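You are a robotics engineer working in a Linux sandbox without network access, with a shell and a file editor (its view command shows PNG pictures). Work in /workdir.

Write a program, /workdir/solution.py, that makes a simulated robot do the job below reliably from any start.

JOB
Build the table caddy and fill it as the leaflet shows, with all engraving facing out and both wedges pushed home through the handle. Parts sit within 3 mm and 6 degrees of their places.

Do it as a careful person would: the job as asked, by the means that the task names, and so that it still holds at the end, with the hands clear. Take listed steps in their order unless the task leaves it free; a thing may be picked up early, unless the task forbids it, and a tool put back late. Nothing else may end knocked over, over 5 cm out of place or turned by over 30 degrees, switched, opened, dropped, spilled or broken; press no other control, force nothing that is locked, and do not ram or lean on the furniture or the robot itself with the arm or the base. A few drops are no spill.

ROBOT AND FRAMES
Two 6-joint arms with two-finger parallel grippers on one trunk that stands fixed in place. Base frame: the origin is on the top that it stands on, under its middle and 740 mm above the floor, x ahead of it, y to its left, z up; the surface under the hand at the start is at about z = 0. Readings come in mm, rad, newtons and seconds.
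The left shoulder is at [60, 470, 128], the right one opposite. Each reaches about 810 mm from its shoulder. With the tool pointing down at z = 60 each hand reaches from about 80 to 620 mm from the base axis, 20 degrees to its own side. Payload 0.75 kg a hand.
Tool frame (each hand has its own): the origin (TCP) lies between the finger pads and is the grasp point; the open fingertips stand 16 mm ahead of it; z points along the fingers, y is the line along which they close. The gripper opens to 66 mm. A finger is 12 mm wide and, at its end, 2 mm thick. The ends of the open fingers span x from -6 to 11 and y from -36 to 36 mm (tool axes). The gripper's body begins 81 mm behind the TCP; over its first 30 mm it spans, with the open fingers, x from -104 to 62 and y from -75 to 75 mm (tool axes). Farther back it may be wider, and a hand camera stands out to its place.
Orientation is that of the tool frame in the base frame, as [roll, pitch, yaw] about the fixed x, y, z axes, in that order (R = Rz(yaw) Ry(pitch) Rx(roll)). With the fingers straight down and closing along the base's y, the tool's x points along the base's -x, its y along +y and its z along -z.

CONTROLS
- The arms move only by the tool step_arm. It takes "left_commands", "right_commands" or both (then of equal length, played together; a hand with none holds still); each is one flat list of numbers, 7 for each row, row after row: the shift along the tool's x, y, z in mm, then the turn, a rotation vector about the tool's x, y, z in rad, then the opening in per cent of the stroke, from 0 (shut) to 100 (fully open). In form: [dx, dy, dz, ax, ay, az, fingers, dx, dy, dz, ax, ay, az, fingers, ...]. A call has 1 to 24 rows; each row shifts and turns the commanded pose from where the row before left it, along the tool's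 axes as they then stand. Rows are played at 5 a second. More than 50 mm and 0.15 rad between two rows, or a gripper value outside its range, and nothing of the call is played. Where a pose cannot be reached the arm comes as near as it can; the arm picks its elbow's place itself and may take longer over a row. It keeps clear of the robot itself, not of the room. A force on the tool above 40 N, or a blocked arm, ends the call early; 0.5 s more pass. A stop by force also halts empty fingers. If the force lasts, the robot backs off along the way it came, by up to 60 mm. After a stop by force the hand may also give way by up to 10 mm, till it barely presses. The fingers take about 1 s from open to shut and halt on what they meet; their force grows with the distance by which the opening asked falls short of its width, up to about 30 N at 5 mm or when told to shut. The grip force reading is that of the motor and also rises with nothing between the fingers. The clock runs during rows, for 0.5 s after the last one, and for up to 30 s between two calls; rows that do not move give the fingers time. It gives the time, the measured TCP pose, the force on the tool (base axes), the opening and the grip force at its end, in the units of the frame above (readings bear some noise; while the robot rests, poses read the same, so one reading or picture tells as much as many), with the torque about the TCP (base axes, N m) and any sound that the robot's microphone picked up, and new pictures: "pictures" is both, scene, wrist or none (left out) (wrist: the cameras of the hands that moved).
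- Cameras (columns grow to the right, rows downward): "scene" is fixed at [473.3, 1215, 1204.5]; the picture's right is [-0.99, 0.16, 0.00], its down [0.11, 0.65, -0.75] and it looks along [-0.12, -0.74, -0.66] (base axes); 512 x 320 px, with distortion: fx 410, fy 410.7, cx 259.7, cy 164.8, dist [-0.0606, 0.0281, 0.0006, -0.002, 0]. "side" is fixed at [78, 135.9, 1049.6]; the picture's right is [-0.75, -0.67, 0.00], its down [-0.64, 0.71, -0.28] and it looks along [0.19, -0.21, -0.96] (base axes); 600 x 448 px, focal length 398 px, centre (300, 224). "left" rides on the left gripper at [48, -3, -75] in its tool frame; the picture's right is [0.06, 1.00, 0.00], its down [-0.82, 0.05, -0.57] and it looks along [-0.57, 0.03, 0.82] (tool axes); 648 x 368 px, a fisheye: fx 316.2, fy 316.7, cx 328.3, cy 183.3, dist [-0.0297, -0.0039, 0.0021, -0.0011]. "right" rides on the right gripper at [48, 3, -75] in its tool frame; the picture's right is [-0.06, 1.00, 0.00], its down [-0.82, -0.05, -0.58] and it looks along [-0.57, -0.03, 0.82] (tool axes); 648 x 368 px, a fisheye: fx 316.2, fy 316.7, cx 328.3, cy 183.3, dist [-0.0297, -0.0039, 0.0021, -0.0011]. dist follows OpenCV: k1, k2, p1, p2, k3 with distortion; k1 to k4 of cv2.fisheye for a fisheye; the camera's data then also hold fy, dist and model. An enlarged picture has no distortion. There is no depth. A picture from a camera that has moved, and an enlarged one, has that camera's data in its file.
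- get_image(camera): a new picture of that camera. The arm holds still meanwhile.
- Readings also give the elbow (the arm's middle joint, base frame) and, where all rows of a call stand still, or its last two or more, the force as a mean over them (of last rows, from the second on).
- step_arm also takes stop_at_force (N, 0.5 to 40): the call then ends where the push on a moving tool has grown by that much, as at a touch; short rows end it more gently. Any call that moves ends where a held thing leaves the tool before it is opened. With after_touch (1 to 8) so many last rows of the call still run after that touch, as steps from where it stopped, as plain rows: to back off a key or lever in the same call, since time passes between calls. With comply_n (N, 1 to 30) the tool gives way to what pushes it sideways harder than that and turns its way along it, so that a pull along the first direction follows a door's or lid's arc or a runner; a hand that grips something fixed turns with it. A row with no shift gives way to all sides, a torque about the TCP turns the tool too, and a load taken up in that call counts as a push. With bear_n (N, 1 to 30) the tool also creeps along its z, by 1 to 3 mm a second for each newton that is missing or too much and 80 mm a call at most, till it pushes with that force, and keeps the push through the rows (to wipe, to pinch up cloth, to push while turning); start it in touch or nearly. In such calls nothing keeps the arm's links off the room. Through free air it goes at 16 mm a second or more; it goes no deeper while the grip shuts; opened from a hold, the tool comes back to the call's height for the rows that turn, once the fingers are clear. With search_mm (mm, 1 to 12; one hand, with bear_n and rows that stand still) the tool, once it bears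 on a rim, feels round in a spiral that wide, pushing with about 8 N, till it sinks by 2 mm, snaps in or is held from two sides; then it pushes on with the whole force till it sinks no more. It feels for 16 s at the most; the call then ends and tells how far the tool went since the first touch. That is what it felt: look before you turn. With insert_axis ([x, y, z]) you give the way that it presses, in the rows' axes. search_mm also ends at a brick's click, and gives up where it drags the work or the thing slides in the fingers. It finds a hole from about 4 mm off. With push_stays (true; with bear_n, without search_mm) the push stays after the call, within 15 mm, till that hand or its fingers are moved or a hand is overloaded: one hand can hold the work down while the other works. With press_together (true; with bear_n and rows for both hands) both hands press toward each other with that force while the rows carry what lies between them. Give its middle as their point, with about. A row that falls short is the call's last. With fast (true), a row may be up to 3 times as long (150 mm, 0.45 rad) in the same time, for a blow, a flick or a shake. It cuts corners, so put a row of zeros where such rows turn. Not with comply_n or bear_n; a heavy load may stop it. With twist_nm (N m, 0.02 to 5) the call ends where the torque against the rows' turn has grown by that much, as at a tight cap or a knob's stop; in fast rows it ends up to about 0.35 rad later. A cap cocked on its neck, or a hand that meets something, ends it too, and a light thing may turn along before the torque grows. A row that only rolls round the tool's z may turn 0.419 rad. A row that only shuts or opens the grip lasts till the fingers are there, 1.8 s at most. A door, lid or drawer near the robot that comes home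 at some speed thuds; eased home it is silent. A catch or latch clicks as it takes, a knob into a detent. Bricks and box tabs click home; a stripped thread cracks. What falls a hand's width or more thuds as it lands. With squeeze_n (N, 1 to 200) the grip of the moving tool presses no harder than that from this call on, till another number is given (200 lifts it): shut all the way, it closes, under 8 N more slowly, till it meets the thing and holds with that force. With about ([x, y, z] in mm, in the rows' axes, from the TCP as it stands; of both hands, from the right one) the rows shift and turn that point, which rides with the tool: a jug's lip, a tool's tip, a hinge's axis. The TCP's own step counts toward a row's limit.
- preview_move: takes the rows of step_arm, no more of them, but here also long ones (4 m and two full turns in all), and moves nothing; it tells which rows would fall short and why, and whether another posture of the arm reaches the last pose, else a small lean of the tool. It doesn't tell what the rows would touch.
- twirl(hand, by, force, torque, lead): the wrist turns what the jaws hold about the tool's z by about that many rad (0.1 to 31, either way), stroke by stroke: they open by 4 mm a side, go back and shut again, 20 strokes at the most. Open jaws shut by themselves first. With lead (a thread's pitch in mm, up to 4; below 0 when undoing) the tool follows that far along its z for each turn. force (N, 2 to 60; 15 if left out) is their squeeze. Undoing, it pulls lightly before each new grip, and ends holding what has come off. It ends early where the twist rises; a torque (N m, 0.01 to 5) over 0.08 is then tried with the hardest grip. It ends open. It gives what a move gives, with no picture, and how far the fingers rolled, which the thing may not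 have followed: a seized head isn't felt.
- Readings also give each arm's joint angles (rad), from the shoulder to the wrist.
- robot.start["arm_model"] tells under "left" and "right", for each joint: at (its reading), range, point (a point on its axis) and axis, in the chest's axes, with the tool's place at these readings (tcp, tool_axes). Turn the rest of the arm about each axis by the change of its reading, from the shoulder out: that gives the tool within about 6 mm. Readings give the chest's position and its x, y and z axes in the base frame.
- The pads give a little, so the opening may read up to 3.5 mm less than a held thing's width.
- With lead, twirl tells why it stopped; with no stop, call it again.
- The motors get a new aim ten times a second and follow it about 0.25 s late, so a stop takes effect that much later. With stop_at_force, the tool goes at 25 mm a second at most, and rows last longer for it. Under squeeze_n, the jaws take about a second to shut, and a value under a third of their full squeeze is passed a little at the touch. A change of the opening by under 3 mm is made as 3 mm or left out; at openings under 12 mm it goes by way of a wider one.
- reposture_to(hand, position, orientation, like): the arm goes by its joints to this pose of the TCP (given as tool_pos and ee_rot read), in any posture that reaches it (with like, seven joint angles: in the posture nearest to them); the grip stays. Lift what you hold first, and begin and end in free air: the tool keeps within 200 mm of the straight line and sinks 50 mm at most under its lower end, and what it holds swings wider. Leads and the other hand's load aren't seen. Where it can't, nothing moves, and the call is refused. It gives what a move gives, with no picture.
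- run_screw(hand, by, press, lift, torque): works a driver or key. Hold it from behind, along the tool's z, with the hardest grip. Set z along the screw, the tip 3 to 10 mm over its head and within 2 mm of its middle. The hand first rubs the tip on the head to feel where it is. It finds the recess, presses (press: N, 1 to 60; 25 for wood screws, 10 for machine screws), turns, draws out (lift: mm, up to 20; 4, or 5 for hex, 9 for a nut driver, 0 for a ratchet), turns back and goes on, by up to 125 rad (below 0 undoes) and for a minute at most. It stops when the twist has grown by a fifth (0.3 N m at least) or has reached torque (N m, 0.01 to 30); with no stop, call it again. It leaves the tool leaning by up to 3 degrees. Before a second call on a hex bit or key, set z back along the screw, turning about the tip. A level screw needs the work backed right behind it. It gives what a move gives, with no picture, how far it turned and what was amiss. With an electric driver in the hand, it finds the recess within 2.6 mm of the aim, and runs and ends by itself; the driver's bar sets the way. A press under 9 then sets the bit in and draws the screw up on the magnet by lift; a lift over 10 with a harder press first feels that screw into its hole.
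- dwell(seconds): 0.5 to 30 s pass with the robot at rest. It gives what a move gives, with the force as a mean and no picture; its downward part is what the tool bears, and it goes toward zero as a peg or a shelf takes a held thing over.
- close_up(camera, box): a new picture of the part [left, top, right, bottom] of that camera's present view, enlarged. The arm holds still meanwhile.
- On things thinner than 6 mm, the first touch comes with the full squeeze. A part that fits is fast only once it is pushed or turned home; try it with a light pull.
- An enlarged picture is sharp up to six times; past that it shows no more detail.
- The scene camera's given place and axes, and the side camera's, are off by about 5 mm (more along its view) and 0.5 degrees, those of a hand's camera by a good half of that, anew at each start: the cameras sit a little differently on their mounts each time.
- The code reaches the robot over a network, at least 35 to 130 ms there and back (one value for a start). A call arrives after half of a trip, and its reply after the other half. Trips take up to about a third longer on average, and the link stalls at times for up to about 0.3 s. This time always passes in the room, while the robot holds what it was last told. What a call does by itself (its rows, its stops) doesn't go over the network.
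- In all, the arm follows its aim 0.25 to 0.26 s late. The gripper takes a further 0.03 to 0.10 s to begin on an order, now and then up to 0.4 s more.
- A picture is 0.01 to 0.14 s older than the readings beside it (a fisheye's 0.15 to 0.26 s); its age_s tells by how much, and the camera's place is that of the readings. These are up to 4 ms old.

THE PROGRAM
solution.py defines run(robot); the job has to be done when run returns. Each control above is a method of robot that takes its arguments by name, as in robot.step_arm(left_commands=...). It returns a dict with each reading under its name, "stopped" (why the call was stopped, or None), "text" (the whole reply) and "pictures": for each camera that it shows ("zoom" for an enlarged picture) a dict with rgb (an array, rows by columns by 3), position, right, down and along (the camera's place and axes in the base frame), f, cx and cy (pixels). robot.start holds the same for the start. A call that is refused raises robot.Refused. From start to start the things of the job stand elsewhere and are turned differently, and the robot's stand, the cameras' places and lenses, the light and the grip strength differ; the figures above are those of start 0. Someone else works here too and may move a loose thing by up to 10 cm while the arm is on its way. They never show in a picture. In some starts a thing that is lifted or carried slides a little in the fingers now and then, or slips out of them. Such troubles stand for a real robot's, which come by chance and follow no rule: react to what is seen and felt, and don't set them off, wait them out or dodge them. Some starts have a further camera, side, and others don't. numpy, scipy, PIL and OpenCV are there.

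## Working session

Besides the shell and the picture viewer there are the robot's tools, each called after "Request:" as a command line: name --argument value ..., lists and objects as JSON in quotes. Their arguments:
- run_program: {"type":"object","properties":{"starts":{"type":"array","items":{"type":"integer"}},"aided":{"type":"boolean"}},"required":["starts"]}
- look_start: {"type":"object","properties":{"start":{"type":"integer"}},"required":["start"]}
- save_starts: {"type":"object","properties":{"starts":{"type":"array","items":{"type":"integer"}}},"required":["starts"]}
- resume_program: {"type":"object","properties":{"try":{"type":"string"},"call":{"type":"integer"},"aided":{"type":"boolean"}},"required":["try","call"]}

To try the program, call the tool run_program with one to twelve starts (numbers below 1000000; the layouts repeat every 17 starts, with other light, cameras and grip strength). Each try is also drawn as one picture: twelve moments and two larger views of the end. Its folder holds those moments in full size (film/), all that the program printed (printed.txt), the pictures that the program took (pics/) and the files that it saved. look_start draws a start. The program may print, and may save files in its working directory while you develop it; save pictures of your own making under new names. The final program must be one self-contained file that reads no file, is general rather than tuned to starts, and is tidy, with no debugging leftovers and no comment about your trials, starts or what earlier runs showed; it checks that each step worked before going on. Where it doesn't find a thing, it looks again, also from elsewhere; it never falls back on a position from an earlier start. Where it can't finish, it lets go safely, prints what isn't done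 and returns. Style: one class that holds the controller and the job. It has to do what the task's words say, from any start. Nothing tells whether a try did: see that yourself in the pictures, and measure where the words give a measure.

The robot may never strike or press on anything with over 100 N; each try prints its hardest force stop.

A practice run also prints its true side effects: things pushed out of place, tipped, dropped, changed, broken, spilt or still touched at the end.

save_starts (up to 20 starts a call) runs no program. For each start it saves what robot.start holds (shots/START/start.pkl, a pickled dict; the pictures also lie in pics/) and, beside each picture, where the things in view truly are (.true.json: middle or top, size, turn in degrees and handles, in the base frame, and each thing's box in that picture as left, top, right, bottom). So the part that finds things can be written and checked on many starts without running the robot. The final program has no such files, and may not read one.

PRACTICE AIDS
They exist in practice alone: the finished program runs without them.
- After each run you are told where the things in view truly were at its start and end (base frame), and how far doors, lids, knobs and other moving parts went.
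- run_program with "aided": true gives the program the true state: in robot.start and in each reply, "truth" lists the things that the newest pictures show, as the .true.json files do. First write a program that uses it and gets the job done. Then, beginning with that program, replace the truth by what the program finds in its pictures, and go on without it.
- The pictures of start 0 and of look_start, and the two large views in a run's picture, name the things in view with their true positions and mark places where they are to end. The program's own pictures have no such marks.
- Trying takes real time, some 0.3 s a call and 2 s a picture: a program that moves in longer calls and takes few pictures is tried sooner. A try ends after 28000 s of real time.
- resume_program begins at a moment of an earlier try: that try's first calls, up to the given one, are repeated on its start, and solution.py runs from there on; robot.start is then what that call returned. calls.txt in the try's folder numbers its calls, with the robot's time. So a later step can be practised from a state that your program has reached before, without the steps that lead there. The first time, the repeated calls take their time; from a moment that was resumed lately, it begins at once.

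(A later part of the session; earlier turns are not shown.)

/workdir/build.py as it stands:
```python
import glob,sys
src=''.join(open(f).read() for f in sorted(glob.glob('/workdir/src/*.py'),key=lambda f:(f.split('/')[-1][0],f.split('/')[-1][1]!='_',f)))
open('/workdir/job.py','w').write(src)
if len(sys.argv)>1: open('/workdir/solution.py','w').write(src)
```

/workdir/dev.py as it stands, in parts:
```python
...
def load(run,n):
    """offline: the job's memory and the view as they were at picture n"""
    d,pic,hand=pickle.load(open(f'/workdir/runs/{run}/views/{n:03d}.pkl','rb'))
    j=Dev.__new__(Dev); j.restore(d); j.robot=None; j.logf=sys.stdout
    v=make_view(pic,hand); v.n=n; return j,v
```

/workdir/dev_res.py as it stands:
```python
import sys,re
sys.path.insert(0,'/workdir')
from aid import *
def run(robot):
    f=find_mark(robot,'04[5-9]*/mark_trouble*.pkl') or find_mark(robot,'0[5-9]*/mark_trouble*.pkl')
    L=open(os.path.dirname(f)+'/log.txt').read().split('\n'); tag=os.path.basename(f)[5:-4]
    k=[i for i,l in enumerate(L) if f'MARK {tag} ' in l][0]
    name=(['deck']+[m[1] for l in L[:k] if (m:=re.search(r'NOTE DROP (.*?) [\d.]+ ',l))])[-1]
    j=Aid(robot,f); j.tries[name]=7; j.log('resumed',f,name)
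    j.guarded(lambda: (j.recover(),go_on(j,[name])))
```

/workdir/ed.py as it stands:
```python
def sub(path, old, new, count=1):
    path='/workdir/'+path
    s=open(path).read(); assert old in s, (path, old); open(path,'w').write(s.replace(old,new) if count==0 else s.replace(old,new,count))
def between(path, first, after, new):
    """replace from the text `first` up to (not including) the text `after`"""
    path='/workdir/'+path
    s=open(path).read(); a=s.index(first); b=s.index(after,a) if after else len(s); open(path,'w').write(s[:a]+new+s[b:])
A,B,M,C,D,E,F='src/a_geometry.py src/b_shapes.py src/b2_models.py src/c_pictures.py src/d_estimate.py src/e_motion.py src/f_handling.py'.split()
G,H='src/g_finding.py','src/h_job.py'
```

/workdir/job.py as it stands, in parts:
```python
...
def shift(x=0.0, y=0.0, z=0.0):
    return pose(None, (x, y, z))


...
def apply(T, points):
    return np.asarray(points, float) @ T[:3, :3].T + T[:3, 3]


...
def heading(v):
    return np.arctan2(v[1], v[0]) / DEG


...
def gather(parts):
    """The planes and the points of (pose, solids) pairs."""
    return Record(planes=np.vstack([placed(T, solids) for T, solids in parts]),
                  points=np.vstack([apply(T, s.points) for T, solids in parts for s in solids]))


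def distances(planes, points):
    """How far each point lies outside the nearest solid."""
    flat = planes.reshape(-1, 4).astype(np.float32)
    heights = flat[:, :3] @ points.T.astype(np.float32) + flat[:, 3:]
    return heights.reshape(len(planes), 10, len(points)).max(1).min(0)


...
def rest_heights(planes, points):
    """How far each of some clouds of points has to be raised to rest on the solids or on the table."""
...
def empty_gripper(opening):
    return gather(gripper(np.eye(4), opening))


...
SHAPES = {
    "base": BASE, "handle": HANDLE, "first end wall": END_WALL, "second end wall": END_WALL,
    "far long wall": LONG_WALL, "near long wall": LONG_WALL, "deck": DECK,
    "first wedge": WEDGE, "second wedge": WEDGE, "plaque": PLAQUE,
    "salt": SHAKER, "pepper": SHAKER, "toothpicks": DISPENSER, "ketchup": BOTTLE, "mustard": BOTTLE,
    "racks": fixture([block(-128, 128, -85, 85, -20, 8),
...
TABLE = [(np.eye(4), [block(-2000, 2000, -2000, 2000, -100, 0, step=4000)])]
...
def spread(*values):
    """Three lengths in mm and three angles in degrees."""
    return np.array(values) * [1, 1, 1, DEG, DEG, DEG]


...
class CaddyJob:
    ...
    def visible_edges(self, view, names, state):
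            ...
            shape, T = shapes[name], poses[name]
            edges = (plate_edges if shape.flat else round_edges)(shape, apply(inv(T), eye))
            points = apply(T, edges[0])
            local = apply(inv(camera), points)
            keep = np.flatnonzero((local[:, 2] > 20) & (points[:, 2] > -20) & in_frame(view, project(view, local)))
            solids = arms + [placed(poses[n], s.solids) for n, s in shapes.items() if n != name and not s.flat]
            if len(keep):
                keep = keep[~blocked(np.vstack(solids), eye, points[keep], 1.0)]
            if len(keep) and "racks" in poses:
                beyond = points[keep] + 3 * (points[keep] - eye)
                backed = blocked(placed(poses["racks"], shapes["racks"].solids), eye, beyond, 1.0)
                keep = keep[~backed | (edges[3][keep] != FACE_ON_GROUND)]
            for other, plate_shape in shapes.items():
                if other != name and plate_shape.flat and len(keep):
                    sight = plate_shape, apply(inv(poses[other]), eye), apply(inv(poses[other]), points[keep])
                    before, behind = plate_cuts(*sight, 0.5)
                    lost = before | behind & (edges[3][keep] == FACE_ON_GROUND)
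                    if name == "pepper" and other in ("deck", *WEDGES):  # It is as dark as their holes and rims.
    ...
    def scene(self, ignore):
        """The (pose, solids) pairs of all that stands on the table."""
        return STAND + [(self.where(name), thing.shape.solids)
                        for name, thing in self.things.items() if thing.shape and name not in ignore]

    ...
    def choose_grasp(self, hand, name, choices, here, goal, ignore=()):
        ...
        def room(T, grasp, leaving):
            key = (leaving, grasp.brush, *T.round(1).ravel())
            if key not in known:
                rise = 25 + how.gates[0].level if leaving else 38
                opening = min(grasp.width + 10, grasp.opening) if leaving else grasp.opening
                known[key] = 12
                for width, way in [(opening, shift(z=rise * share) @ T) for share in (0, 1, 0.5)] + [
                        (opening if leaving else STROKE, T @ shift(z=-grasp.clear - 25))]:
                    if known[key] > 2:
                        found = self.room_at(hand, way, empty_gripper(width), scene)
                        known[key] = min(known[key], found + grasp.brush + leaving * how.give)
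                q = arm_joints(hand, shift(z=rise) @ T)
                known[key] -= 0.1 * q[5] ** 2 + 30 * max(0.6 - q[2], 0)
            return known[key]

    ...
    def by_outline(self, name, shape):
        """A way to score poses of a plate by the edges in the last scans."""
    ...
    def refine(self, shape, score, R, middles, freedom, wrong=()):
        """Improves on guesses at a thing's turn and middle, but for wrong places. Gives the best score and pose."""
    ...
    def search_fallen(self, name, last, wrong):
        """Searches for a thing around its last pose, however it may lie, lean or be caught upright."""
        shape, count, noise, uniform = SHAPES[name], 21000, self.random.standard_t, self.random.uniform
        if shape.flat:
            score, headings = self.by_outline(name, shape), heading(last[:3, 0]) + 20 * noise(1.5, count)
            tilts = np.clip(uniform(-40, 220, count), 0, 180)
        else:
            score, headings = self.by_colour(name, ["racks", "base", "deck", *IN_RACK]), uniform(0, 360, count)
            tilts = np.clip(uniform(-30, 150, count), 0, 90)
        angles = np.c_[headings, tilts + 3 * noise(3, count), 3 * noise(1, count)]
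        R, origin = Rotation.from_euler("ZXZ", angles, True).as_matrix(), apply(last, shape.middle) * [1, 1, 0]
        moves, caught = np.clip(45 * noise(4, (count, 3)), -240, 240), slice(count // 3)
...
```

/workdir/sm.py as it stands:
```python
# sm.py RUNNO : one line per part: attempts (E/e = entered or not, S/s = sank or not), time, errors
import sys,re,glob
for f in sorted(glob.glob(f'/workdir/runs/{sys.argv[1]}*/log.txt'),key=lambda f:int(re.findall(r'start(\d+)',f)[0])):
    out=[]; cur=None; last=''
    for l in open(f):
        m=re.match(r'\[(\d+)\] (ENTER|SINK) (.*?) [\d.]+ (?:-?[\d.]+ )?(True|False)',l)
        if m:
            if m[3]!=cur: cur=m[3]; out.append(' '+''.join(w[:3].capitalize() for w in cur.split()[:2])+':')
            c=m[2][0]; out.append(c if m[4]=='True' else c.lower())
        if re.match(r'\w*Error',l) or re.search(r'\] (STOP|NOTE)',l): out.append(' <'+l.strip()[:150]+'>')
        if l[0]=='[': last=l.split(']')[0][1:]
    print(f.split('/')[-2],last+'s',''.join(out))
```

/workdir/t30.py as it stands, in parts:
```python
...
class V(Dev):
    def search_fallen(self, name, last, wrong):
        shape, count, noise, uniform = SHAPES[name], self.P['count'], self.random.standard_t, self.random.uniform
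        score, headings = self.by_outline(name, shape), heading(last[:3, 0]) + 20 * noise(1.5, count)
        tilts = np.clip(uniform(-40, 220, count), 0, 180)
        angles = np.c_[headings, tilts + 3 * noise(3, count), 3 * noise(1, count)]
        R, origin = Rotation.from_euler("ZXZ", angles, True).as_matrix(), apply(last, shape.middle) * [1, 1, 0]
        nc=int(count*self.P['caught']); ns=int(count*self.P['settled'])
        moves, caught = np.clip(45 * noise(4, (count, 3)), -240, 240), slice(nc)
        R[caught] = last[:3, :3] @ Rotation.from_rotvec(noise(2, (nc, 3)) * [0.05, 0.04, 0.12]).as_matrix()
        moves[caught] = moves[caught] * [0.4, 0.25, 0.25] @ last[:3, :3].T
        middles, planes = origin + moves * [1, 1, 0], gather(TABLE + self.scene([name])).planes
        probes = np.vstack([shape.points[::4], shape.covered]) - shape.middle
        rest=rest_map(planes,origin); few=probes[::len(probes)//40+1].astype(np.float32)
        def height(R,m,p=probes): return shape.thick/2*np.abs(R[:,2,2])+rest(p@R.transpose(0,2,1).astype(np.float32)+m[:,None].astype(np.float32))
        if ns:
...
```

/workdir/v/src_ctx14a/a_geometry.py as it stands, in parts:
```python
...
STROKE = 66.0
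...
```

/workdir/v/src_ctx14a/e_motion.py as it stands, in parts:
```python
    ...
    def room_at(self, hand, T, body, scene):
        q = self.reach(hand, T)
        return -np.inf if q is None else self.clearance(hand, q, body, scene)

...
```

```bash
cd /workdir && du -sh runs/065_start133/* | sort -h | tail -5; rm -rf runs/0[0-4]*/views runs/0[0-4]*/pics; df -h . | tail -1
cp -r src v/src_ctx15a
python3 - <<'E'
from ed import *
sub(D,'''            if len(keep) and "racks" in poses:
''','''            if len(keep) and "racks" in poses and abs(T[2, 2]) < 0.7:
''')
sub(F,'''                for width, way in [(opening, shift(z=rise * share) @ T) for share in (0, 1, 0.5)] + [
                        (opening if leaving else STROKE, T @ shift(z=-grasp.clear - 25))]:
                    if known[key] > 2:
                        found = self.room_at(hand, way, empty_gripper(width), scene)
                        known[key] = min(known[key], found + grasp.brush + leaving * how.give)
''','''                ways = [(opening, shift(z=rise * share) @ T, grasp.brush) for share in (0, 1, 0.5)]
                ways.append((opening if leaving else STROKE, T @ shift(z=-grasp.clear - 25), min(grasp.brush, 2)))
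                for width, way, brush in ways:
                    if known[key] > 2:
                        found = self.room_at(hand, way, empty_gripper(width), scene)
                        known[key] = min(known[key], found + brush + leaving * how.give)
''')
E
grep -n "brush" src/*.py; cat src/e_motion.py
```

```text
208K	runs/065_start133/mark_trouble433.pkl
1.3M	runs/065_start133/film.png
2.4M	runs/065_start133/film
65M	runs/065_start133/pics
186M	runs/065_start133/views
/dev/vda        252G   27G   55G  34% /
src/b2_models.py:122:def grasps(choices, clear, width=THICK, room=18, squeeze=200, press=0.0, brush=0.0):
src/b2_models.py:126:    they go `press` deeper, or else as far as what the thing lies on. They may `brush` what is near by so much.
src/b2_models.py:129:                   opening=min(width + room, STROKE), squeeze=squeeze, press=press, brush=brush) for cost, T in choices]
src/b2_models.py:141:    return Record(**dict(vars(grasp), brush=grasp.brush + 4, cost=grasp.cost + 12))
src/b2_models.py:144:def face_pinches(places, y, tilts, clear, cost=0.0, brush=0.0, room=18):
src/b2_models.py:148:                   for x in places for tilt in tilts for roll in (0, 180)], clear, room=room, brush=brush)
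src/b2_models.py:167:                  8, width, 12, press=4.5, brush=2.5)
src/b2_models.py:233:                    rescues=grasps(sides, shape.radius + 12, 2 * shape.radius, 12, 15, brush=2.5))
src/f_handling.py:18:            key = (leaving, grasp.brush, *T.round(1).ravel())
src/f_handling.py:23:                ways = [(opening, shift(z=rise * share) @ T, grasp.brush) for share in (0, 1, 0.5)]
src/f_handling.py:24:                ways.append((opening if leaving else STROKE, T @ shift(z=-grasp.clear - 25), min(grasp.brush, 2)))
src/f_handling.py:25:                for width, way, brush in ways:
src/f_handling.py:28:                        known[key] = min(known[key], found + brush + leaving * how.give)
    # ------------------------------------------------------------ planning

    def motor_joints(self, hand, q):
        """The readings at which the joints truly stand at q."""
        frames, errors = arm_frames(hand, q), self.state[self.slots[hand]]
        return q - errors[:6] - errors[6:] * joint_loads(frames, joint_twists(frames))

    def reach(self, hand, T):
        """The joint angles for a tool pose, or None where it is out of reach."""
        q = arm_joints(hand, T)
        motor = q - self.state[self.slots[hand]][:6]
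        return q if q[2] > JOINT_LOW[2] and (motor > JOINT_LOW).all() and (motor < JOINT_HIGH).all() else None

    def carried(self, by):
        """The things that go along with a hand or with another thing."""
        own = [name for name, thing in self.things.items() if thing.shape and thing.parent == by]
        return own + [name for other in own for name in self.carried(other)]

    def scene(self, ignore):
        """The (pose, solids) pairs of all that stands on the table."""
        return STAND + [(self.where(name), thing.shape.solids)
                        for name, thing in self.things.items() if thing.shape and name not in ignore]

    def obstacles(self, hand, ignore=(), other_arm=True):
        """Everything that this arm must keep off."""
        scene = gather(TABLE + self.scene([*ignore, *self.carried(hand)])
                       + [(np.eye(4), [zone]) for zone in self.unexplored.values()])
        if other_arm:
            scene.planes = np.vstack([scene.planes, gather(self.arm(OTHER[hand])).planes - [0, 0, 0, ARM_MARGIN]])
        return scene

    def body(self, hand):
        """The gripper in the tool's frame, with what it holds."""
        return gather(gripper(np.eye(4), self.reply[hand + "_opening"])
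                      + [(self.relative(name, hand), SHAPES[name].solids) for name in self.carried(hand)])

    def clearance(self, hand, q, body, scene):
        frames = arm_frames(hand, q)
        cloud = np.vstack([apply(frames[6], body.points), apply(frames[1], UPPER_ARM[0].points),
                           apply(frames[2], LOWER_ARM[0].points)])
        around = apply(inv(frames[6]), scene.points)
        around = around[((around > body.points.min(0) - 30) & (around < body.points.max(0) + 30)).all(1)]
        return min(distances(scene.planes, cloud).min(), distances(body.planes, around).min(initial=np.inf))

    def room_at(self, hand, T, body, scene):
        q = self.reach(hand, T)
        return -np.inf if q is None else self.clearance(hand, q, body, scene)

    def raised(self, hand, T, rise):
        """Joint angles for a pose higher up, drawn in towards the shoulder as far as that takes."""
        inward = unit((SHOULDER[hand] - T[:3, 3]) * [1, 1, 0])
        for draw in (0, 25, 50, 90, 140):
            q = self.reach(hand, shift(*(inward * draw + [0, 0, rise])) @ T)
            if q is not None:
                return q
        return None

    def route(self, hand, goal, margin=MARGIN):
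        """Joint angles along a free way to a tool pose, or None."""
        here, start, end = self.where(hand), self.true_joints(hand), self.reach(hand, goal)
        body, scene = self.body(hand), self.obstacles(hand)
        if end is None or self.clearance(hand, end, body, scene) < 0:
            return None
        ends = [(q, self.clearance(hand, q, body, scene) - 2) for q in (start, end)]

        def free(q):
            need = min(margin, *(room + 0.15 * np.abs((q - other) * LEVERS).max() for other, room in ends))
            return self.clearance(hand, q, body, scene) >= need

        def between(a, b):
            return np.linspace(a, b, int(np.abs((b - a) * LEVERS).max() / 12) + 2)[1:]

        def joined(a, b):
            steps = between(a, b)
            return all(free(q) for k in (3, 1, 4, 2, 0) for q in steps[k::5])

        if joined(start, end):
            return [start, *between(start, end)]
        nodes = [self.raised(hand, T, rise) for T in (here, goal) for rise in (30, 60, 110, 180)]
        nodes += [self.reach(hand, T @ shift(z=-back)) for T in (here, goal) for back in (30, 70, 130)]
        nodes = [q for q in nodes + [self.reach(hand, PARKED[hand]), (start + end) / 2] if q is not None]
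        for a, b in self.random.integers(len(nodes), size=(70, 2)):
            q = (nodes[a] + nodes[b]) / 2 + self.random.normal(size=6) * [0.25, 0.2, 0.2, 0.2, 0.2, 0.4]
            nodes.append(np.clip(q, JOINT_LOW + 0.1, JOINT_HIGH - 0.1))
        nodes = np.array([start, end] + list(filter(free, nodes)))
        lengths, sound = np.linalg.norm((nodes[:, None] - nodes) * LEVERS, axis=2) + 30, set()
        for _ in range(400):
            before, chain = dijkstra(lengths, indices=1, return_predecessors=True)[1], [0]
            if before[0] < 0:
                return None
            while chain[-1] != 1:
                chain.append(before[chain[-1]])
            for a, b in zip(chain, chain[1:]):
                if (a, b) not in sound and not joined(nodes[a], nodes[b]):
                    lengths[a, b] = lengths[b, a] = np.inf
                    break
                sound.add((a, b))
            else:
                return [start] + [q for a, b in zip(chain, chain[1:]) for q in between(nodes[a], nodes[b])]
        return None

    # ------------------------------------------------------------ moving

    def command(self, hand, T):
        """The pose to command for the tool to be truly at T."""
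        q = arm_joints(hand, T @ inv(screw(self.state[self.slots[hand + " play"]])))
        return arm_frames(hand, self.motor_joints(hand, q))[-1]

    def play(self, hand, aims, rest=0, **options):
        """Commands poses one after the other, then rests for some rows."""
        rows, last = [], self.aim[hand]
        for aim in aims:
            step = gap(last, aim)
            count = int(max(np.linalg.norm(step[:3]) / 48, np.linalg.norm(step[3:]) / 0.145)) + 1
            rows += [blend(last, aim, (k + 1) / count) for k in range(count)]
            last = aim
        rows += [last] * rest
        for k in range(0, len(rows), 24):
            numbers = []
            for aim in rows[k:k + 24]:
                step = gap(self.aim[hand], aim)
                step = np.r_[step[:3].round(1), step[3:].round(4)]
                numbers += [*step.tolist(), float(100 * self.opening[hand] / STROKE)]
                self.aim[hand] = self.aim[hand] @ pose(rot(step[3:]), step[:3])
            self.take(self.robot.step_arm(**{hand + "_commands": numbers}, **options))
            if "short" in self.reply["text"]:
                self.adrift.add(hand)
            if self.reply["stopped"] or span(self.aim[hand], self.read[hand]) > 60:
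                self.aim[hand] = self.read[hand]
                self.adrift.add(hand)
                raise RuntimeError(f"the {hand} arm was stopped: {self.reply['stopped']}")
            if any(self.carried(either) and not self.holds(either) for either in HANDS):
                raise RuntimeError("a thing has left the fingers")

    def realign(self, hand):
        """Rows go on from the robot's own aim, which a stop or a release may shift. This sets it anew."""
        T = self.aim[hand]
        try:
            self.take(self.robot.reposture_to(
                hand=hand, position=T[:3, 3].tolist(), like=list(self.reply[hand + "_joint angles"]),
                orientation=Rotation.from_matrix(T[:3, :3]).as_euler("xyz").tolist()))
            self.adrift.discard(hand)
        except self.robot.Refused:
            self.adrift.add(hand)

    def travel(self, hand, goal, rest=2, path=None):
        """Moves the tool to a pose through free air."""
        for margin in (MARGIN, MARGIN / 2, MARGIN / 2, MARGIN / 3):
            path = path or self.route(hand, goal, margin)
        if path is None:
            raise RuntimeError(f"no free way for the {hand} arm")
        if hand in self.adrift:
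            self.realign(hand)
        self.trim[hand] = np.zeros(6)
        poses = [arm_frames(hand, q)[-1] for q in path]
        steps = [gap(A, B) for A, B in zip(poses, poses[1:])]
        times = np.cumsum([0] + [max(np.linalg.norm(s[:3]) / 40, np.linalg.norm(s[3:]) / 0.13) for s in steps])
        count = int(times[-1] * 1.15) + 2
        phase = np.arange(1, count + 1) / count
        moments = (phase - 0.1 * np.sin(2 * np.pi * phase)) * times[-1]
        joints = np.array([np.interp(moments, times, column) for column in np.transpose(path)]).T
        self.play(hand, [self.command(hand, arm_frames(hand, q)[-1]) for q in joints], rest)
        if hand in self.adrift or span(self.aim[hand], self.read[hand]) > 25:
            self.realign(hand)
        self.open_wide(hand)

    def room(self, hand):
        return self.clearance(hand, self.true_joints(hand), self.body(hand), self.obstacles(hand))

    def lift_clear(self, hand):
        """Raises a hand until what it holds is off all else."""
        for _ in range(3):
            higher = shift(z=30) @ self.where(hand)
            if self.room(hand) < 4 and self.reach(hand, higher) is not None:
                self.slide(hand, higher, 8)

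    def open_wide(self, hand):
        """Takes empty fingers out of the camera's view, if they have the room."""
        if self.opening[hand] < STROKE and not self.carried(hand) and self.clearance(
                hand, self.true_joints(hand), empty_gripper(STROKE), self.obstacles(hand)) > 8:
            self.grip(hand, STROKE, 3, squeeze_n=200)

    def park(self, hand):
        if span(self.where(hand), PARKED[hand]) > 60:
            self.travel(hand, PARKED[hand], 0)

    def trimmed(self, hand, T):
        """The joint angles to command so that the tool, held back by friction, comes to rest at T."""
        return arm_joints(hand, self.command(hand, T)) + self.trim[hand]

    def slide(self, hand, goal, pace=10.0, rest=0, **options):
        """Moves the tool straight to a pose."""
        start, end = self.aim[hand], arm_frames(hand, self.trimmed(hand, goal))[-1]
        count = int(span(start, end) / pace) + 1
        self.play(hand, [blend(start, end, (k + 1) / count) for k in range(count)], rest, **options)

    def ease(self, hand, goal, strain=7.0):
        """Moves the tool to a pose bit by bit, and gives up where it is held back by more than the strain."""
        start, end = self.aim[hand], arm_frames(hand, self.trimmed(hand, goal))[-1]
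        way, count = unit((end - start)[:3, 3]), int(span(start, end) / 7) + 1
        strain += (end - self.command(hand, goal))[:3, 3] @ way
        for k in range(count):
            self.play(hand, [blend(start, end, (k + share) / count) for share in (0.5, 1)], k == count - 1)
            if (self.aim[hand] - self.read[hand])[:3, 3] @ way > strain:
                return False
        return True

    def run_in(self, hand, goal, back):
        """Backs off and comes in again. Every joint comes from afar, so its friction acts the same each time."""
        start = arm_joints(hand, shift(*back) @ goal) - arm_joints(hand, goal)
        start = np.where(np.abs(start) > np.abs(RUN_UP) / 2, np.sign(start), np.sign(RUN_UP)) * np.maximum(
            np.abs(start), np.abs(RUN_UP))
        start[1] = min(start[1], RUN_UP[1])
        q = self.trimmed(hand, goal)
        self.play(hand, [arm_frames(hand, q + start * share)[-1]
                         for share in (0.35, 0.7, 1, 1, 0.8, 0.6, 0.4, 0.2, 0)], 2)

    def miss(self, hand, goal, back, points):
        """How far points of the tool's frame lie from where they should. Along the way back it counts less."""
        errors = apply(self.where(hand), points) - apply(goal, points)
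        along = errors @ unit(back)
        return max(np.linalg.norm(errors - np.outer(along, unit(back)), axis=1).max(), np.abs(along).max() / 3)

    def settle(self, hand, goal, back, points, tolerance, runs=5):
        """Runs in to a pose again and again, each time aiming off by what the run before missed."""
        for run in range(runs):
            tried = self.trim[hand].any()
            target = goal if tried else shift(*10 * unit(back)) @ goal
            self.run_in(hand, target, back)
            miss = self.miss(hand, target, back, points)
            if tried and miss < tolerance * (1 + 0.1 * run):
                break
            self.correct(hand, target, 0.4 if tried and miss < 3 else 1)

    def correct(self, hand, goal, share):
        """Aims off by a share of what the tool now misses."""
        error = arm_joints(hand, goal) - arm_joints(hand, self.where(hand))
        self.trim[hand] = np.clip(self.trim[hand] + share * error, -3 * DEG, 3 * DEG)

    def dipped(self, hand, T, point, depth):
        """A tool pose after the shoulder alone has lowered a point of the tool's frame."""
        q = arm_joints(hand, T)
        q[1] += depth / np.linalg.norm((apply(T, point) - SHOULDER[hand])[:2])
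        return arm_frames(hand, q)[-1] @ inv(arm_frames(hand, arm_joints(hand, T))[-1]) @ T

    def grip(self, hand, opening, rows=3, **options):
        self.opening[hand] = opening
        self.play(hand, [], rows, **options)

    # ------------------------------------------------------------ looking

    def viewpoint(self, hand, target, bearing, tilt, distance, roll):
        """The tool pose from which the hand's camera has a point ahead of the fingers."""
        sight = pose(None, target) @ turn("z", bearing) @ turn("y", -tilt) @ turn("z", roll) @ DOWN
        return sight @ shift(z=-distance) @ turn("y", 20) @ shift(*-self.mount[hand][:3, 3])

    def watch(self, hand, points, bearing, tilt, distance, roll=0.0, ignore=()):
        """Brings a hand's camera to where it has a clear view of some points, near the view asked for."""
        target, wish = (points.min(0) + points.max(0)) / 2, np.array([bearing, tilt, distance, roll])
        body, scene = self.body(hand), self.obstacles(hand)
        screens = gather(self.scene([*ignore, *self.carried(hand)]) + self.arm(OTHER[hand])).planes
        sparse, choices = points[::len(points) // 40 + 1], []
        for k in range(160):
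            change = self.random.normal(size=4) * k / 80
            T = self.viewpoint(hand, target, *(wish + change * [25, 12, 40, 35]))
            if self.room_at(hand, T, body, scene) > MARGIN:
                hidden = blocked(screens, apply(T, self.mount[hand][:3, 3]), sparse, -1.0).mean()
                choices.append((np.linalg.norm(change) + 6 * hidden, k, T))
            if choices and min(choices)[0] < k / 60:
                break
        for _, _, T in sorted(choices)[:3]:
            path = self.route(hand, T)
            if path:
                self.travel(hand, T, 3, path)
                return True
        return False

    def look(self, hand, names, points=None, rough=False):
        return self.match(self.snap(hand, points), names, rough)
```

```bash
cd /workdir && sed -n 115,301p src/b2_models.py
```

```text
    if shape.profile:
        return [np.eye(4), shift(z=shape.radius) @ turn("y", 90) @ shift(*-shape.middle)]
    return [shift(z={"base": SITE[2, 3], "deck": 22}.get(name, 0))]


# ---------------------------------------------------------------- how the things are handled

def grasps(choices, clear, width=THICK, room=18, squeeze=200, press=0.0, brush=0.0):
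    """Grasps, from pairs of a cost and a tool pose in the thing's frame.

    The fingers open by `room` more than the width, and are off the thing `clear` further back. Before they shut
    they go `press` deeper, or else as far as what the thing lies on. They may `brush` what is near by so much.
    """
    return [Record(cost=cost, pose=T @ shift(-PAD), held=T @ shift(-PAD), clear=clear, width=width,
                   opening=min(width + room, STROKE), squeeze=squeeze, press=press, brush=brush) for cost, T in choices]


def askew(grasp, angles):
    """A grasp that comes in turned about the fingertips. The thing turns into line as they shut."""
    tips = shift(PAD, 0, TIP - 6)
    return Record(**dict(vars(grasp), pose=grasp.held @ tips @ pose(rot(angles)) @ inv(tips),
                         cost=grasp.cost + 1 + 6 * np.linalg.norm(angles)))


def bolder(grasp):
    """A grasp in which the fingers may nudge what is near."""
    return Record(**dict(vars(grasp), brush=grasp.brush + 4, cost=grasp.cost + 12))


def face_pinches(places, y, tilts, clear, cost=0.0, brush=0.0, room=18):
    """Grasps of a plate's faces with the fingertips at x, y. They come from its top, or tilted from there."""
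    return grasps([(cost + abs(tilt - tilts[0]) / 10,
                    shift(x, y) @ turn("z", tilt) @ UPRIGHT @ turn("z", roll) @ shift(z=-TIP))
                   for x in places for tilt in tilts for roll in (0, 180)], clear, room=room, brush=brush)


def rim_pinches(shape):
    """Grasps of a plate's faces from all round it."""
    depth, found = min((shape.high - shape.low).min() / 3.6, 16), []
    for point, normal in zip(shape.points[1::5], shape.normals[1::5]):
        tip = point - depth * normal
        if inside(shape, tip[:2]) > 3.5 and ((shape.points - point) @ normal).max() < 9:
            found += face_pinches(tip[:1], tip[1], heading(normal) - np.array([90, 60, 120]), depth + 14,
                                  np.linalg.norm(tip - shape.middle) / 60, 1.5)
    return found


def edge_pinches(places, width, bearing=0, flips=(0, 180), leans=(0, 15, -15, 30, -30, 45, -45)):
    """Grasps of two opposite edges of a lying plate. They close along its y, turned by the bearing."""
    return grasps([(abs(lean) / 10 + abs(x) / 60, shift(x, y) @ turn("z", bearing + roll) @ turn("x", flip)
                    @ shift(z=0.3 + abs(lean) / 10) @ turn("y", lean) @ DOWN @ shift(z=-TIP))
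                   for x, y in places for flip in flips for lean in leans for roll in (0, 180)],
                  8, width, 12, press=4.5, brush=2.5)


def presses(shape, T, random):
    """Some ways to press the fingertips on a thing that lies or leans at T."""
    choices = []
    for spin, lean in zip(random.uniform(0, 360, 300), random.normal(0, 25, 300)):
        if shape.flat:
            spot = random.choice(shape.covered)
            top = shift(*spot) @ turn("x", 180 * (T[2, 2] < 0)) @ turn("z", spin) @ shift(z=THICK / 2)
            cost = np.linalg.norm(spot - shape.covered.mean(0)) / 6 - min(inside(shape, spot[:2]), 7)
        else:
            top = (shift(*0.8 * shape.middle) @ turn("z", heading(T[2, :3])) @ turn("y", 90)
                   @ turn("z", 180 * (spin > 180)) @ shift(z=0.87 * shape.radius))
            cost = 0
        choices.append((cost + abs(lean) / 15, top @ turn("y", lean) @ DOWN @ shift(z=-TIP)))
    return grasps(sorted(choices, key=lambda choice: choice[0]), 8, (4 if shape.flat else shape.radius) - 10, 10)


def apart(first, second):
    """The room between two grippers that hold one thing, while either of them comes or goes."""
    return min(distances(empty_gripper(first.opening).planes, apply(
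        shift(z=a) @ inv(first.held) @ second.held @ shift(z=-b), empty_gripper(second.opening).points)).min()
        for a, b in ((0, 0), (0, 30), (30, 0)))


def passable(choices, others):
    """The grasps that leave room for a second hand in one of some other grasps."""
    places = np.reshape([other.held[:3, 3] for other in others], (-1, 3))
    return [grasp for grasp in choices if any(apart(grasp, others[k]) > 6 for k in np.argsort(
        -np.linalg.norm(places - grasp.held[:3, 3], axis=1))[:20])]


def gate(level, corner=(0, 0), edge=0.0, tilt=0.0, inset=0.0, play=0.6, sides=(1, -1, 1, -1)):
    """An opening that a part meets at a level short of its place, with an edge of some length.

    The part is tilted for a corner to lead. That corner is set in by `inset`, dipped by `depth`, and slid to
    the opening's end, which lies at most `play` beyond. It is deeper than `drop` once all the edge is in.
    The sides tell which corner leads in each attempt, with 0 for neither.
    """
    slope = edge * np.sin(tilt * DEG)
    return Record(level=level, corner=np.array([*corner, 0.0]), tilt=tilt, inset=inset, play=play, sides=sides,
                  depth=np.clip(0.8 * slope, 0.3, 4), drop=max(slope + 0.6, 2.2))


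def handling(hand, host, choices, feet, gates, views, twins=(), back=Y, aside=(0, 0, 0), rescues=(), give=0):
    """How a part is handled: in one of some grasps, or first in one of the rescues if it has fallen.

    The host is the part that guides it in, and `back` is its own axis along which it would come out. The views
    are bearings and tilts to watch it from, and the twins are the turns that leave it looking the same. It has
    room to swerve towards `aside`, in its own frame, on its way in. A part that leans beside its place can
    `give` way to the fingers by so much.
    """
    return Record(hand=hand, host=host, grasps=choices, feet=np.array(feet, float), gates=gates, views=views,
                  twins=[np.eye(4), *twins], back=back, aside=np.array(aside), rescues=rescues, give=give)


def condiment_handling(shape, height):
    spins = [turn("z", angle) for angle in range(0, 360, 20)]
    choices = [(abs(tilt) / 10, shift(z=height) @ spin @ turn("y", tilt) @ DOWN)
               for tilt in (0, 8, -8, 16, -16, 30, -30, 45, -45, 60, -60) for spin in spins]
    sides = [(abs(lean) / 10 + abs(rise) / 10, shift(z=0.42 * height + rise) @ spin @ turn("y", lean + tilt) @ DOWN
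              @ shift(z=7 - TIP)) for rise in (0, 14, -14, 28, -26) for lean in (0, 25, -25, 45, -45)
             for tilt in (90, -90) for spin in spins]
    return handling("right", "deck", grasps(choices, 34, 2 * shape.radius, 24, 15), [(0, 0, 0)],
                    [gate(WALL + THICK)], [(-140, 50), (-50, 50)], spins[1:], Z,
                    rescues=grasps(sides, shape.radius + 12, 2 * shape.radius, 12, 15, brush=2.5))


def end_wall_handling(views, aside):
    return handling("left", "base", face_pinches([-20, 20], 30, LEANS, 30), both(44, -8),
                    [gate(8, (44, -8), 18, 6.5, 1.8)], views, FLIP, aside=aside,
                    rescues=rim_pinches(END_WALL) + edge_pinches([(x, 25) for x in (-53, -18, 0, 18, 53)], WALL))


def long_wall_handling(views):
    gates = [gate(WALL, (92.45, 0), 185, 3.5, 3, 1.5), gate(8, (67, -8), 24, 2, 0.7, sides=(0, 0, 1, 0, -1))]
    edges = edge_pinches([(x, 25) for x in (-80, -34, -17, 0, 17, 34, 80)], WALL)
    return handling("left", "base", face_pinches([0], 38, LEANS, 16), both(67, -8), gates, views, aside=-Z,
                    rescues=rim_pinches(LONG_WALL) + edges, give=9)


def both(x, y, z=0):
    return np.array([(-x, y, z), (x, y, z)])


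LEANS = (0, 10, -10, 20, -20, 30, -30, 40, -40)
FLIP = [turn("y", 180)]
BASE_GRASPS = grasps([(0, shift(x, y) @ turn("z", roll) @ DOWN @ shift(z=-TIP))
                      for x in (-55, 55) for y in (-63.2, 63.2) for roll in (0, 180)], 9, 7, 5.5)
HANDLING = {name: how for names, how in [
    (["base"], handling("left", None, BASE_GRASPS, both(0, 0), [], [])),
    (["handle"], handling(
        "left", "base", face_pinches([0], 105, LEANS, 24), both(67, -8), [gate(8, (67, -8), 24, 6.5, 1.8)],
        [(60, 55), (145, 55)], FLIP, rescues=rim_pinches(HANDLE) + edge_pinches([(-80, 25), (80, 25)], WALL)
        + edge_pinches([(0, 116.2)], 17.7))),
    (["first end wall"], end_wall_handling([(150, 55), (120, 50)], -Z)),
    (["second end wall"], end_wall_handling([(120, 50), (60, 55)], Z)),
    (["far long wall"], long_wall_handling([(60, 55), (145, 55)])),
    (["near long wall"], long_wall_handling([(100, 25), (150, 35)])),
    (["deck"], handling(
        "right", "handle", edge_pinches([(0, 58.2)], 15.5, 0, [0], [0]), both(40, 0, -THICK / 2),
        [gate(125 - WALL)], [(-120, 55), (-35, 55)], back=Z, rescues=rim_pinches(DECK)
        + edge_pinches([(0, 58.2), (-66, 58.3), (66, 58.3)], 15.4) + edge_pinches(both(66, -56)[:, :2], 19.8))),
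    (WEDGES, handling(
        "left", "handle", face_pinches([-7], 24, (45, 50, 40, 55), 18, room=11), [(20, 0, 0), (0, 13, 0)],
        [gate(20)], [(175, 45), (150, 35)], back=-X, aside=Y, rescues=face_pinches([11], 6, (-90, -120, -150), 22)
        + rim_pinches(WEDGE) + edge_pinches([(13, 6)], 12) + edge_pinches([(-8, 20), (-8, 26)], 16, 90))),
    (["plaque"], handling(
        "left", "deck", face_pinches([0], 88, LEANS, 28), both(27.5, 0),
        [gate(WALL + THICK, (27.5, 0), 55, 4, 1.8, 1.0)], [(120, 35), (165, 45)],
        rescues=rim_pinches(PLAQUE) + edge_pinches([(0, y) for y in range(8, 105, 16)], 55, 90))),
    (["salt", "pepper"], condiment_handling(SHAKER, 82)),
    (["toothpicks"], condiment_handling(DISPENSER, 82)),
    (["ketchup", "mustard"], condiment_handling(BOTTLE, 93)),
] for name in names}


def spread(*values):
    """Three lengths in mm and three angles in degrees."""
    return np.array(values) * [1, 1, 1, DEG, DEG, DEG]


PLAY = spread(0.5, 0.5, 0.5, 0.12, 0.12, 0.12)
SIGHT = spread(0.06, 0.06, 0.8, 0.25, 0.25, 0.04)
TRUST = np.array([1.0, 0.7, 0.3, 0.5, 0.4])
LEVERS = np.array([550, 550, 400, 220, 220, 110])
RUN_UP = np.array([1.0, -1.8, -1.5, -1.4, 1.4, 1.6]) * DEG
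PARKED = {hand: shift(330, 380 * side, 300) @ turn("z", -20 * side) @ DOWN for hand, side in zip(HANDS, (1, -1))}
SCANS = {"base": [(215, -100), (220, 0)], "left": [(330, 245), (430, 120), (330, 20)],
         "right": [(200, -120), (400, -100), (520, -230), (570, -400), (420, -520), (220, -520), (250, -410),
                   (330, -300)]}
MARGIN, ARM_MARGIN = 20.0, 10.0
```

```bash
cd /workdir && python3 build.py && cp dev_res.py solution.py && cat > t30v.py <<'E'
class W(Dev):
    def search_fallen(self, name, last, wrong):
        shape, count, noise, uniform = SHAPES[name], self.P['count'], self.random.standard_t, self.random.uniform
        score, headings = self.by_outline(name, shape), heading(last[:3, 0]) + 20 * noise(1.5, count)
        tilts = np.clip(uniform(-40, 220, count), 0, 180)
        rolls = noise(1, count) * self.random.choice(self.P['rolls'], count)
        angles = np.c_[headings, tilts + 3 * noise(3, count), rolls]
        R, origin = Rotation.from_euler("ZXZ", angles, True).as_matrix(), apply(last, shape.middle) * [1, 1, 0]
        if self.P.get('lean'):
            k=count//3
            leans=Rotation.from_euler("Y", uniform(-50,50,(k,1)), True).as_matrix()
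            R[-k:]=Rotation.from_euler("Z",headings[-k:,None],True).as_matrix()@leans@Rotation.from_euler("X",(tilts[-k:]+5*noise(3,k))[:,None],True).as_matrix()
        moves, caught = np.clip(45 * noise(4, (count, 3)), -240, 240), slice(count // 4)
        R[caught] = last[:3, :3] @ Rotation.from_rotvec(noise(2, (count // 4, 3)) * [0.05, 0.04, 0.12]).as_matrix()
        moves[caught] = moves[caught] * [0.4, 0.25, 0.25] @ last[:3, :3].T
        middles, planes = origin + moves * [1, 1, 0], gather(TABLE + self.scene([name])).planes
        probes = np.vstack([shape.points[::4], shape.covered]) - shape.middle
        middles[:, 2] = shape.thick / 2 * np.abs(R[:, 2, 2]) + rest_heights(
            planes, probes @ R.transpose(0, 2, 1) + middles[:, None])
        middles[caught, 2] -= np.maximum(uniform(-60, 60, count // 4), 0)
        def plausible(R, middles, step):
            scores = score(R, middles, step)
            scores += 0.2 - np.linalg.norm(middles - origin, axis=1) / 1500
            ranks = np.argsort(-scores)
            scores[ranks[500:]] = -1
            for k in ranks[:500]:
                depth = -distances(planes, middles[k] + probes[::2] @ R[k].T).min()
                scores[k] -= max(depth - 3 - step / 2, 0) / 6
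            return scores
        best, T = self.refine(shape, plausible, R, middles, spread(1, 1, 0.7, 1.2, 0.6, 0.6), wrong)
        return best, T
VARS={'old':(Dev,None),'s1':(V,dict(count=21000,caught=1/3,settled=1/2,steps=np.geomspace(0.4,0.04,14))),
 'w1':(W,dict(count=36000,rolls=[3],lean=True))}
E
grep -n "def rest_heights" -A14 src/*.py; grep -n "def outline_gains" -A28 src/c_pictures.py; (OMP_NUM_THREADS=1 nohup python3 t30.py w1 > v/w1.txt 2>&1 &)
```

```text
src/a_geometry.py:166:def rest_heights(planes, points):
src/a_geometry.py-167-    """How far each of some clouds of points has to be raised to rest on the solids or on the table."""
src/a_geometry.py-168-    eye = np.r_[np.median(points[:, 0, :2], axis=0), 1e5]
src/a_geometry.py-169-    steps = np.arange(-250, 251, 5.0)
src/a_geometry.py-170-    heights = np.array([1 - first_cuts(planes, eye, lattice([eye[0] + step], eye[1] + steps, [0]), 0)
src/a_geometry.py-171-                        for step in steps]) * eye[2]
src/a_geometry.py-172-    index = np.clip((points[..., :2] - eye[:2] + 252.5) // 5, 0, 100).astype(int)
src/a_geometry.py-173-    return (heights[index[..., 0], index[..., 1]] - points[..., 2]).max(1)
src/a_geometry.py-174-
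src/a_geometry.py-175-
src/a_geometry.py-176-# ---------------------------------------------------------------- the arms
src/a_geometry.py-177-
src/a_geometry.py-178-HANDS = ("left", "right")
src/a_geometry.py-179-OTHER = {"left": "right", "right": "left"}
src/a_geometry.py-180-SHOULDER = {"left": np.array([60.0, 470, 128]), "right": np.array([60.0, -470, 128])}
169:def outline_gains(shape, R, middles, scan, maps, depths, limit):
170-    """For poses of a plate, how much more of its outline a scan shows than it belies: lengthwise and crosswise."""
171-    every = len(shape.points) // 50 + 1
172-    P, N = (shape.points[::every] - shape.middle).astype(np.float32), shape.normals[::every].astype(np.float32)
173-    axes = (R.transpose(0, 2, 1) @ scan.camera[:3, :3]).astype(np.float32)
174-    origins = apply(inv(scan.camera), middles).astype(np.float32)[:, None]
175-    eye = -origins @ axes.transpose(0, 2, 1)
176-    side = np.sign(eye[..., 2])
177-    points = P @ axes + origins + side[..., None] * axes[:, 2:] * shape.thick / 2
178-    pixels = project(scan, points)
179-    along = project(scan, points + np.cross(Z, N).astype(np.float32) @ axes) - pixels
180-    sectors = np.round(np.arctan2(along[..., 1], along[..., 0]) * 8 / np.pi + 4 * side).astype(int) % 16
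181-    x, y = np.moveaxis(np.clip(pixels + 0.5, 0, scan.size - 1).astype(int), 2, 0)
182-    seen = in_frame(scan, pixels) & (depths[y // 8, x // 8] > np.linalg.norm(points, axis=2) - 10)
183-    weights = seen * np.minimum(3 * np.abs(unit(eye)[..., 2]), 1) * np.where(((eye - P) * N).sum(2) > 0, 1, 0.5)
184-    shares = np.square(N[:, :2]) / np.square(N[:, :2]).sum(0)
185-    return (weights * (0.7 - np.minimum(maps[sectors, y, x].astype(np.float32) / limit, 1))) @ shares
186-
187-
```

Request:
resume_program --try "065_start133" --call 258 --aided true

```text
start 133: the program ran to its end; ended at 763 s after 99 calls; force stops 0; side effects: none; picture: runs/066_start133/film.png
truly, at the start (base frame, mm): caddy base middle [205.0, -32.0, 5.0], turned -122.0 degrees; caddy end wall middle [240.0, 245.0, 40.0], turned -90.0 degrees; engraved caddy wall middle [350.0, 245.0, 37.0], turned -90.0 degrees; caddy end wall middle [295.0, 245.0, 40.0], turned -90.0 degrees; engraved caddy wall middle [405.0, 245.0, 37.0], turned -90.0 degrees; caddy handle middle [460.0, 245.0, 75.0], turned -90.0 degrees; ketchup bottle middle [599.0, -408.0, 73.0], turned -123.0 degrees; mustard bottle middle [427.0, -210.0, 73.0], turned 170.0 degrees; salt shaker middle [516.0, -280.0, 44.0], turned -1.0 degrees; pepper shaker middle [292.0, -569.0, 44.0], turned 107.0 degrees; toothpick dispenser middle [267.0, -444.0, 44.0], turned -74.0 degrees; caddy deck middle [315.0, -290.0, 23.0], turned -90.0 degrees; caddy wedge middle [445.0, -37.0, 24.0], turned -90.0 degrees; caddy wedge middle [445.0, -102.0, 24.0], turned -90.0 degrees; menu plaque middle [445.0, 50.0, 64.0], turned -90.0 degrees; caddy leaflet middle [593.0, 41.0, 133.0], turned -95.0 degrees
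truly, at the end (base frame, mm): caddy base middle [228.0, 17.0, 5.0], turned -177.0 degrees; caddy end wall middle [323.0, 23.0, 34.0], turned -86.0 degrees; engraved caddy wall middle [350.0, 245.0, 37.0], turned -90.0 degrees; caddy end wall middle [296.0, 255.0, 40.0], turned -90.0 degrees; engraved caddy wall middle [405.0, 245.0, 37.0], turned -90.0 degrees; caddy handle middle [227.0, 17.0, 69.0], turned 3.0 degrees; ketchup bottle middle [599.0, -408.0, 73.0], turned -123.0 degrees; mustard bottle middle [427.0, -210.0, 73.0], turned 170.0 degrees; salt shaker middle [516.0, -280.0, 44.0], turned -1.0 degrees; pepper shaker middle [292.0, -569.0, 44.0], turned 107.0 degrees; toothpick dispenser middle [267.0, -444.0, 44.0], turned -74.0 degrees; caddy deck middle [315.0, -290.0, 23.0], turned -90.0 degrees; caddy wedge middle [445.0, -37.0, 24.0], turned -90.0 degrees; caddy wedge middle [445.0, -102.0, 24.0], turned -90.0 degrees; menu plaque middle [445.0, 50.0, 64.0], turned -90.0 degrees
```

```bash
cd /workdir; cat v/w1.txt; python3 sm.py 066 | tail -20
```

```text
w1 ok 107 of 119 time 3.6 [('042_start45_137', 'near long ', np.float64(0.33), 70, 133), ('042_start49_105', 'second end', np.float64(0.37), 156, 87), ('044_start43_252', 'first wedg', np.float64(0.44), 147, 167), ('047_start71_334', 'first wedg', np.float64(0.4), 136, 180), ('047_start74_277', 'first wedg', np.float64(0.26), 212, 90), ('047_start79_285', 'second wed', np.float64(0.37), 120, 153), ('047_start79_80', 'first end ', np.float64(0.13), 189, 11), ('055_start89_193', 'near long ', np.float64(0.42), 73, 90), ('055_start90_215', 'far long w', np.float64(0.15), 155, 14), ('055_start92_288', 'deck', np.float64(0.01), 230, 0), ('065_start136_43', 'handle', np.float64(0.07), 213, 23), ('065_start137_55',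 'handle', np.float64(0.04), 107, 56)]
066_start133 763s  FirEnd:ES
```

```bash
cd /workdir && python3 - <<'E'
from ed import *
sub(G,'''        shape, count, noise, uniform = SHAPES[name], 21000, self.random.standard_t, self.random.uniform
''','''        shape, count, noise, uniform = SHAPES[name], 42000, self.random.standard_t, self.random.uniform
''')
sub(G,'''        angles = np.c_[headings, tilts + 3 * noise(3, count), 3 * noise(1, count)]
        R, origin = Rotation.from_euler("ZXZ", angles, True).as_matrix(), apply(last, shape.middle) * [1, 1, 0]
''','''        angles = np.c_[headings, noise(1, count) * self.random.choice([2, 2, 20], count), tilts + 3 * noise(3, count)]
        R, origin = Rotation.from_euler("ZYX", angles, True).as_matrix(), apply(last, shape.middle) * [1, 1, 0]
''')
E
python3 build.py && echo "VARS['new']=(Dev,None)" >> t30v.py && OMP_NUM_THREADS=1 timeout 570 python3 t30.py new; python3 - <<'E'
import pickle
for t in ('old','s1','w1','new'):
    try: r=pickle.load(open(f'/workdir/v/bench_{t}.pkl','rb'))
    except Exception as e: print(t,e); continue
    print(t,[k[6:-4] for k,v in r.items() if not (v[2]<11 and v[3]<8)])
E
```

```text
new ok 105 of 119 time 3.8 [('042_start45_137', 'near long ', np.float64(0.3), 61, 133), ('042_start49_105', 'second end', np.float64(0.37), 156, 87), ('047_start71_334', 'first wedg', np.float64(0.66), 7, 180), ('047_start74_192', 'far long w', np.float64(0.19), 70, 90), ('047_start74_277', 'first wedg', np.float64(0.34), 122, 90), ('047_start79_285', 'second wed', np.float64(0.42), 115, 153), ('055_start89_193', 'near long ', np.float64(0.39), 73, 90), ('055_start90_215', 'far long w', np.float64(0.15), 197, 14), ('055_start92_228', 'far long w', np.float64(0.73), 13, 4), ('065_start134_139', 'near long ', np.float64(0.44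), 8, 90), ('065_start134_177', 'far long w', np.float64(0.16), 195, 27), ('065_start136_194', 'near long ', np.float64(0.31), 120, 154), ('065_start136_43', 'handle', np.float64(0.07), 214, 23), ('065_start137_55', 'handle', np.float64(0.01), 93, 56)]
old ['042_start45_137', '042_start49_105', '047_start74_277', '047_start79_285', '055_start87_41', '055_start89_193', '055_start90_150', '055_start90_215', '055_start92_228', '055_start94_41', '065_start134_139', '065_start134_177', '065_start136_194', '065_start136_43']
s1 ['042_start45_137', '042_start49_105', '044_start43_252', '047_start74_277', '047_start76_211', '047_start79_285', '047_start79_80', '055_start89_193', '055_start90_215', '055_start92_228', '065_start134_139', '065_start135_210']
w1 ['042_start45_137', '042_start49_105', '044_start43_252', '047_start71_334', '047_start74_277', '047_start79_285', '047_start79_80', '055_start89_193', '055_start90_215', '055_start92_288', '065_start136_43', '065_start137_55']
new ['042_start45_137', '042_start49_105', '047_start71_334', '047_start74_192', '047_start74_277', '047_start79_285', '055_start89_193', '055_start90_215', '055_start92_228', '065_start134_139', '065_start134_177', '065_start136_194', '065_start136_43', '065_start137_55']
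```

```bash
cd /workdir && sed -i 's/SHAPES\[name\], 42000, self/SHAPES[name], 27000, self/' src/g_finding.py && python3 build.py && cp dev_all.py solution.py
```

```text
(no output)
```

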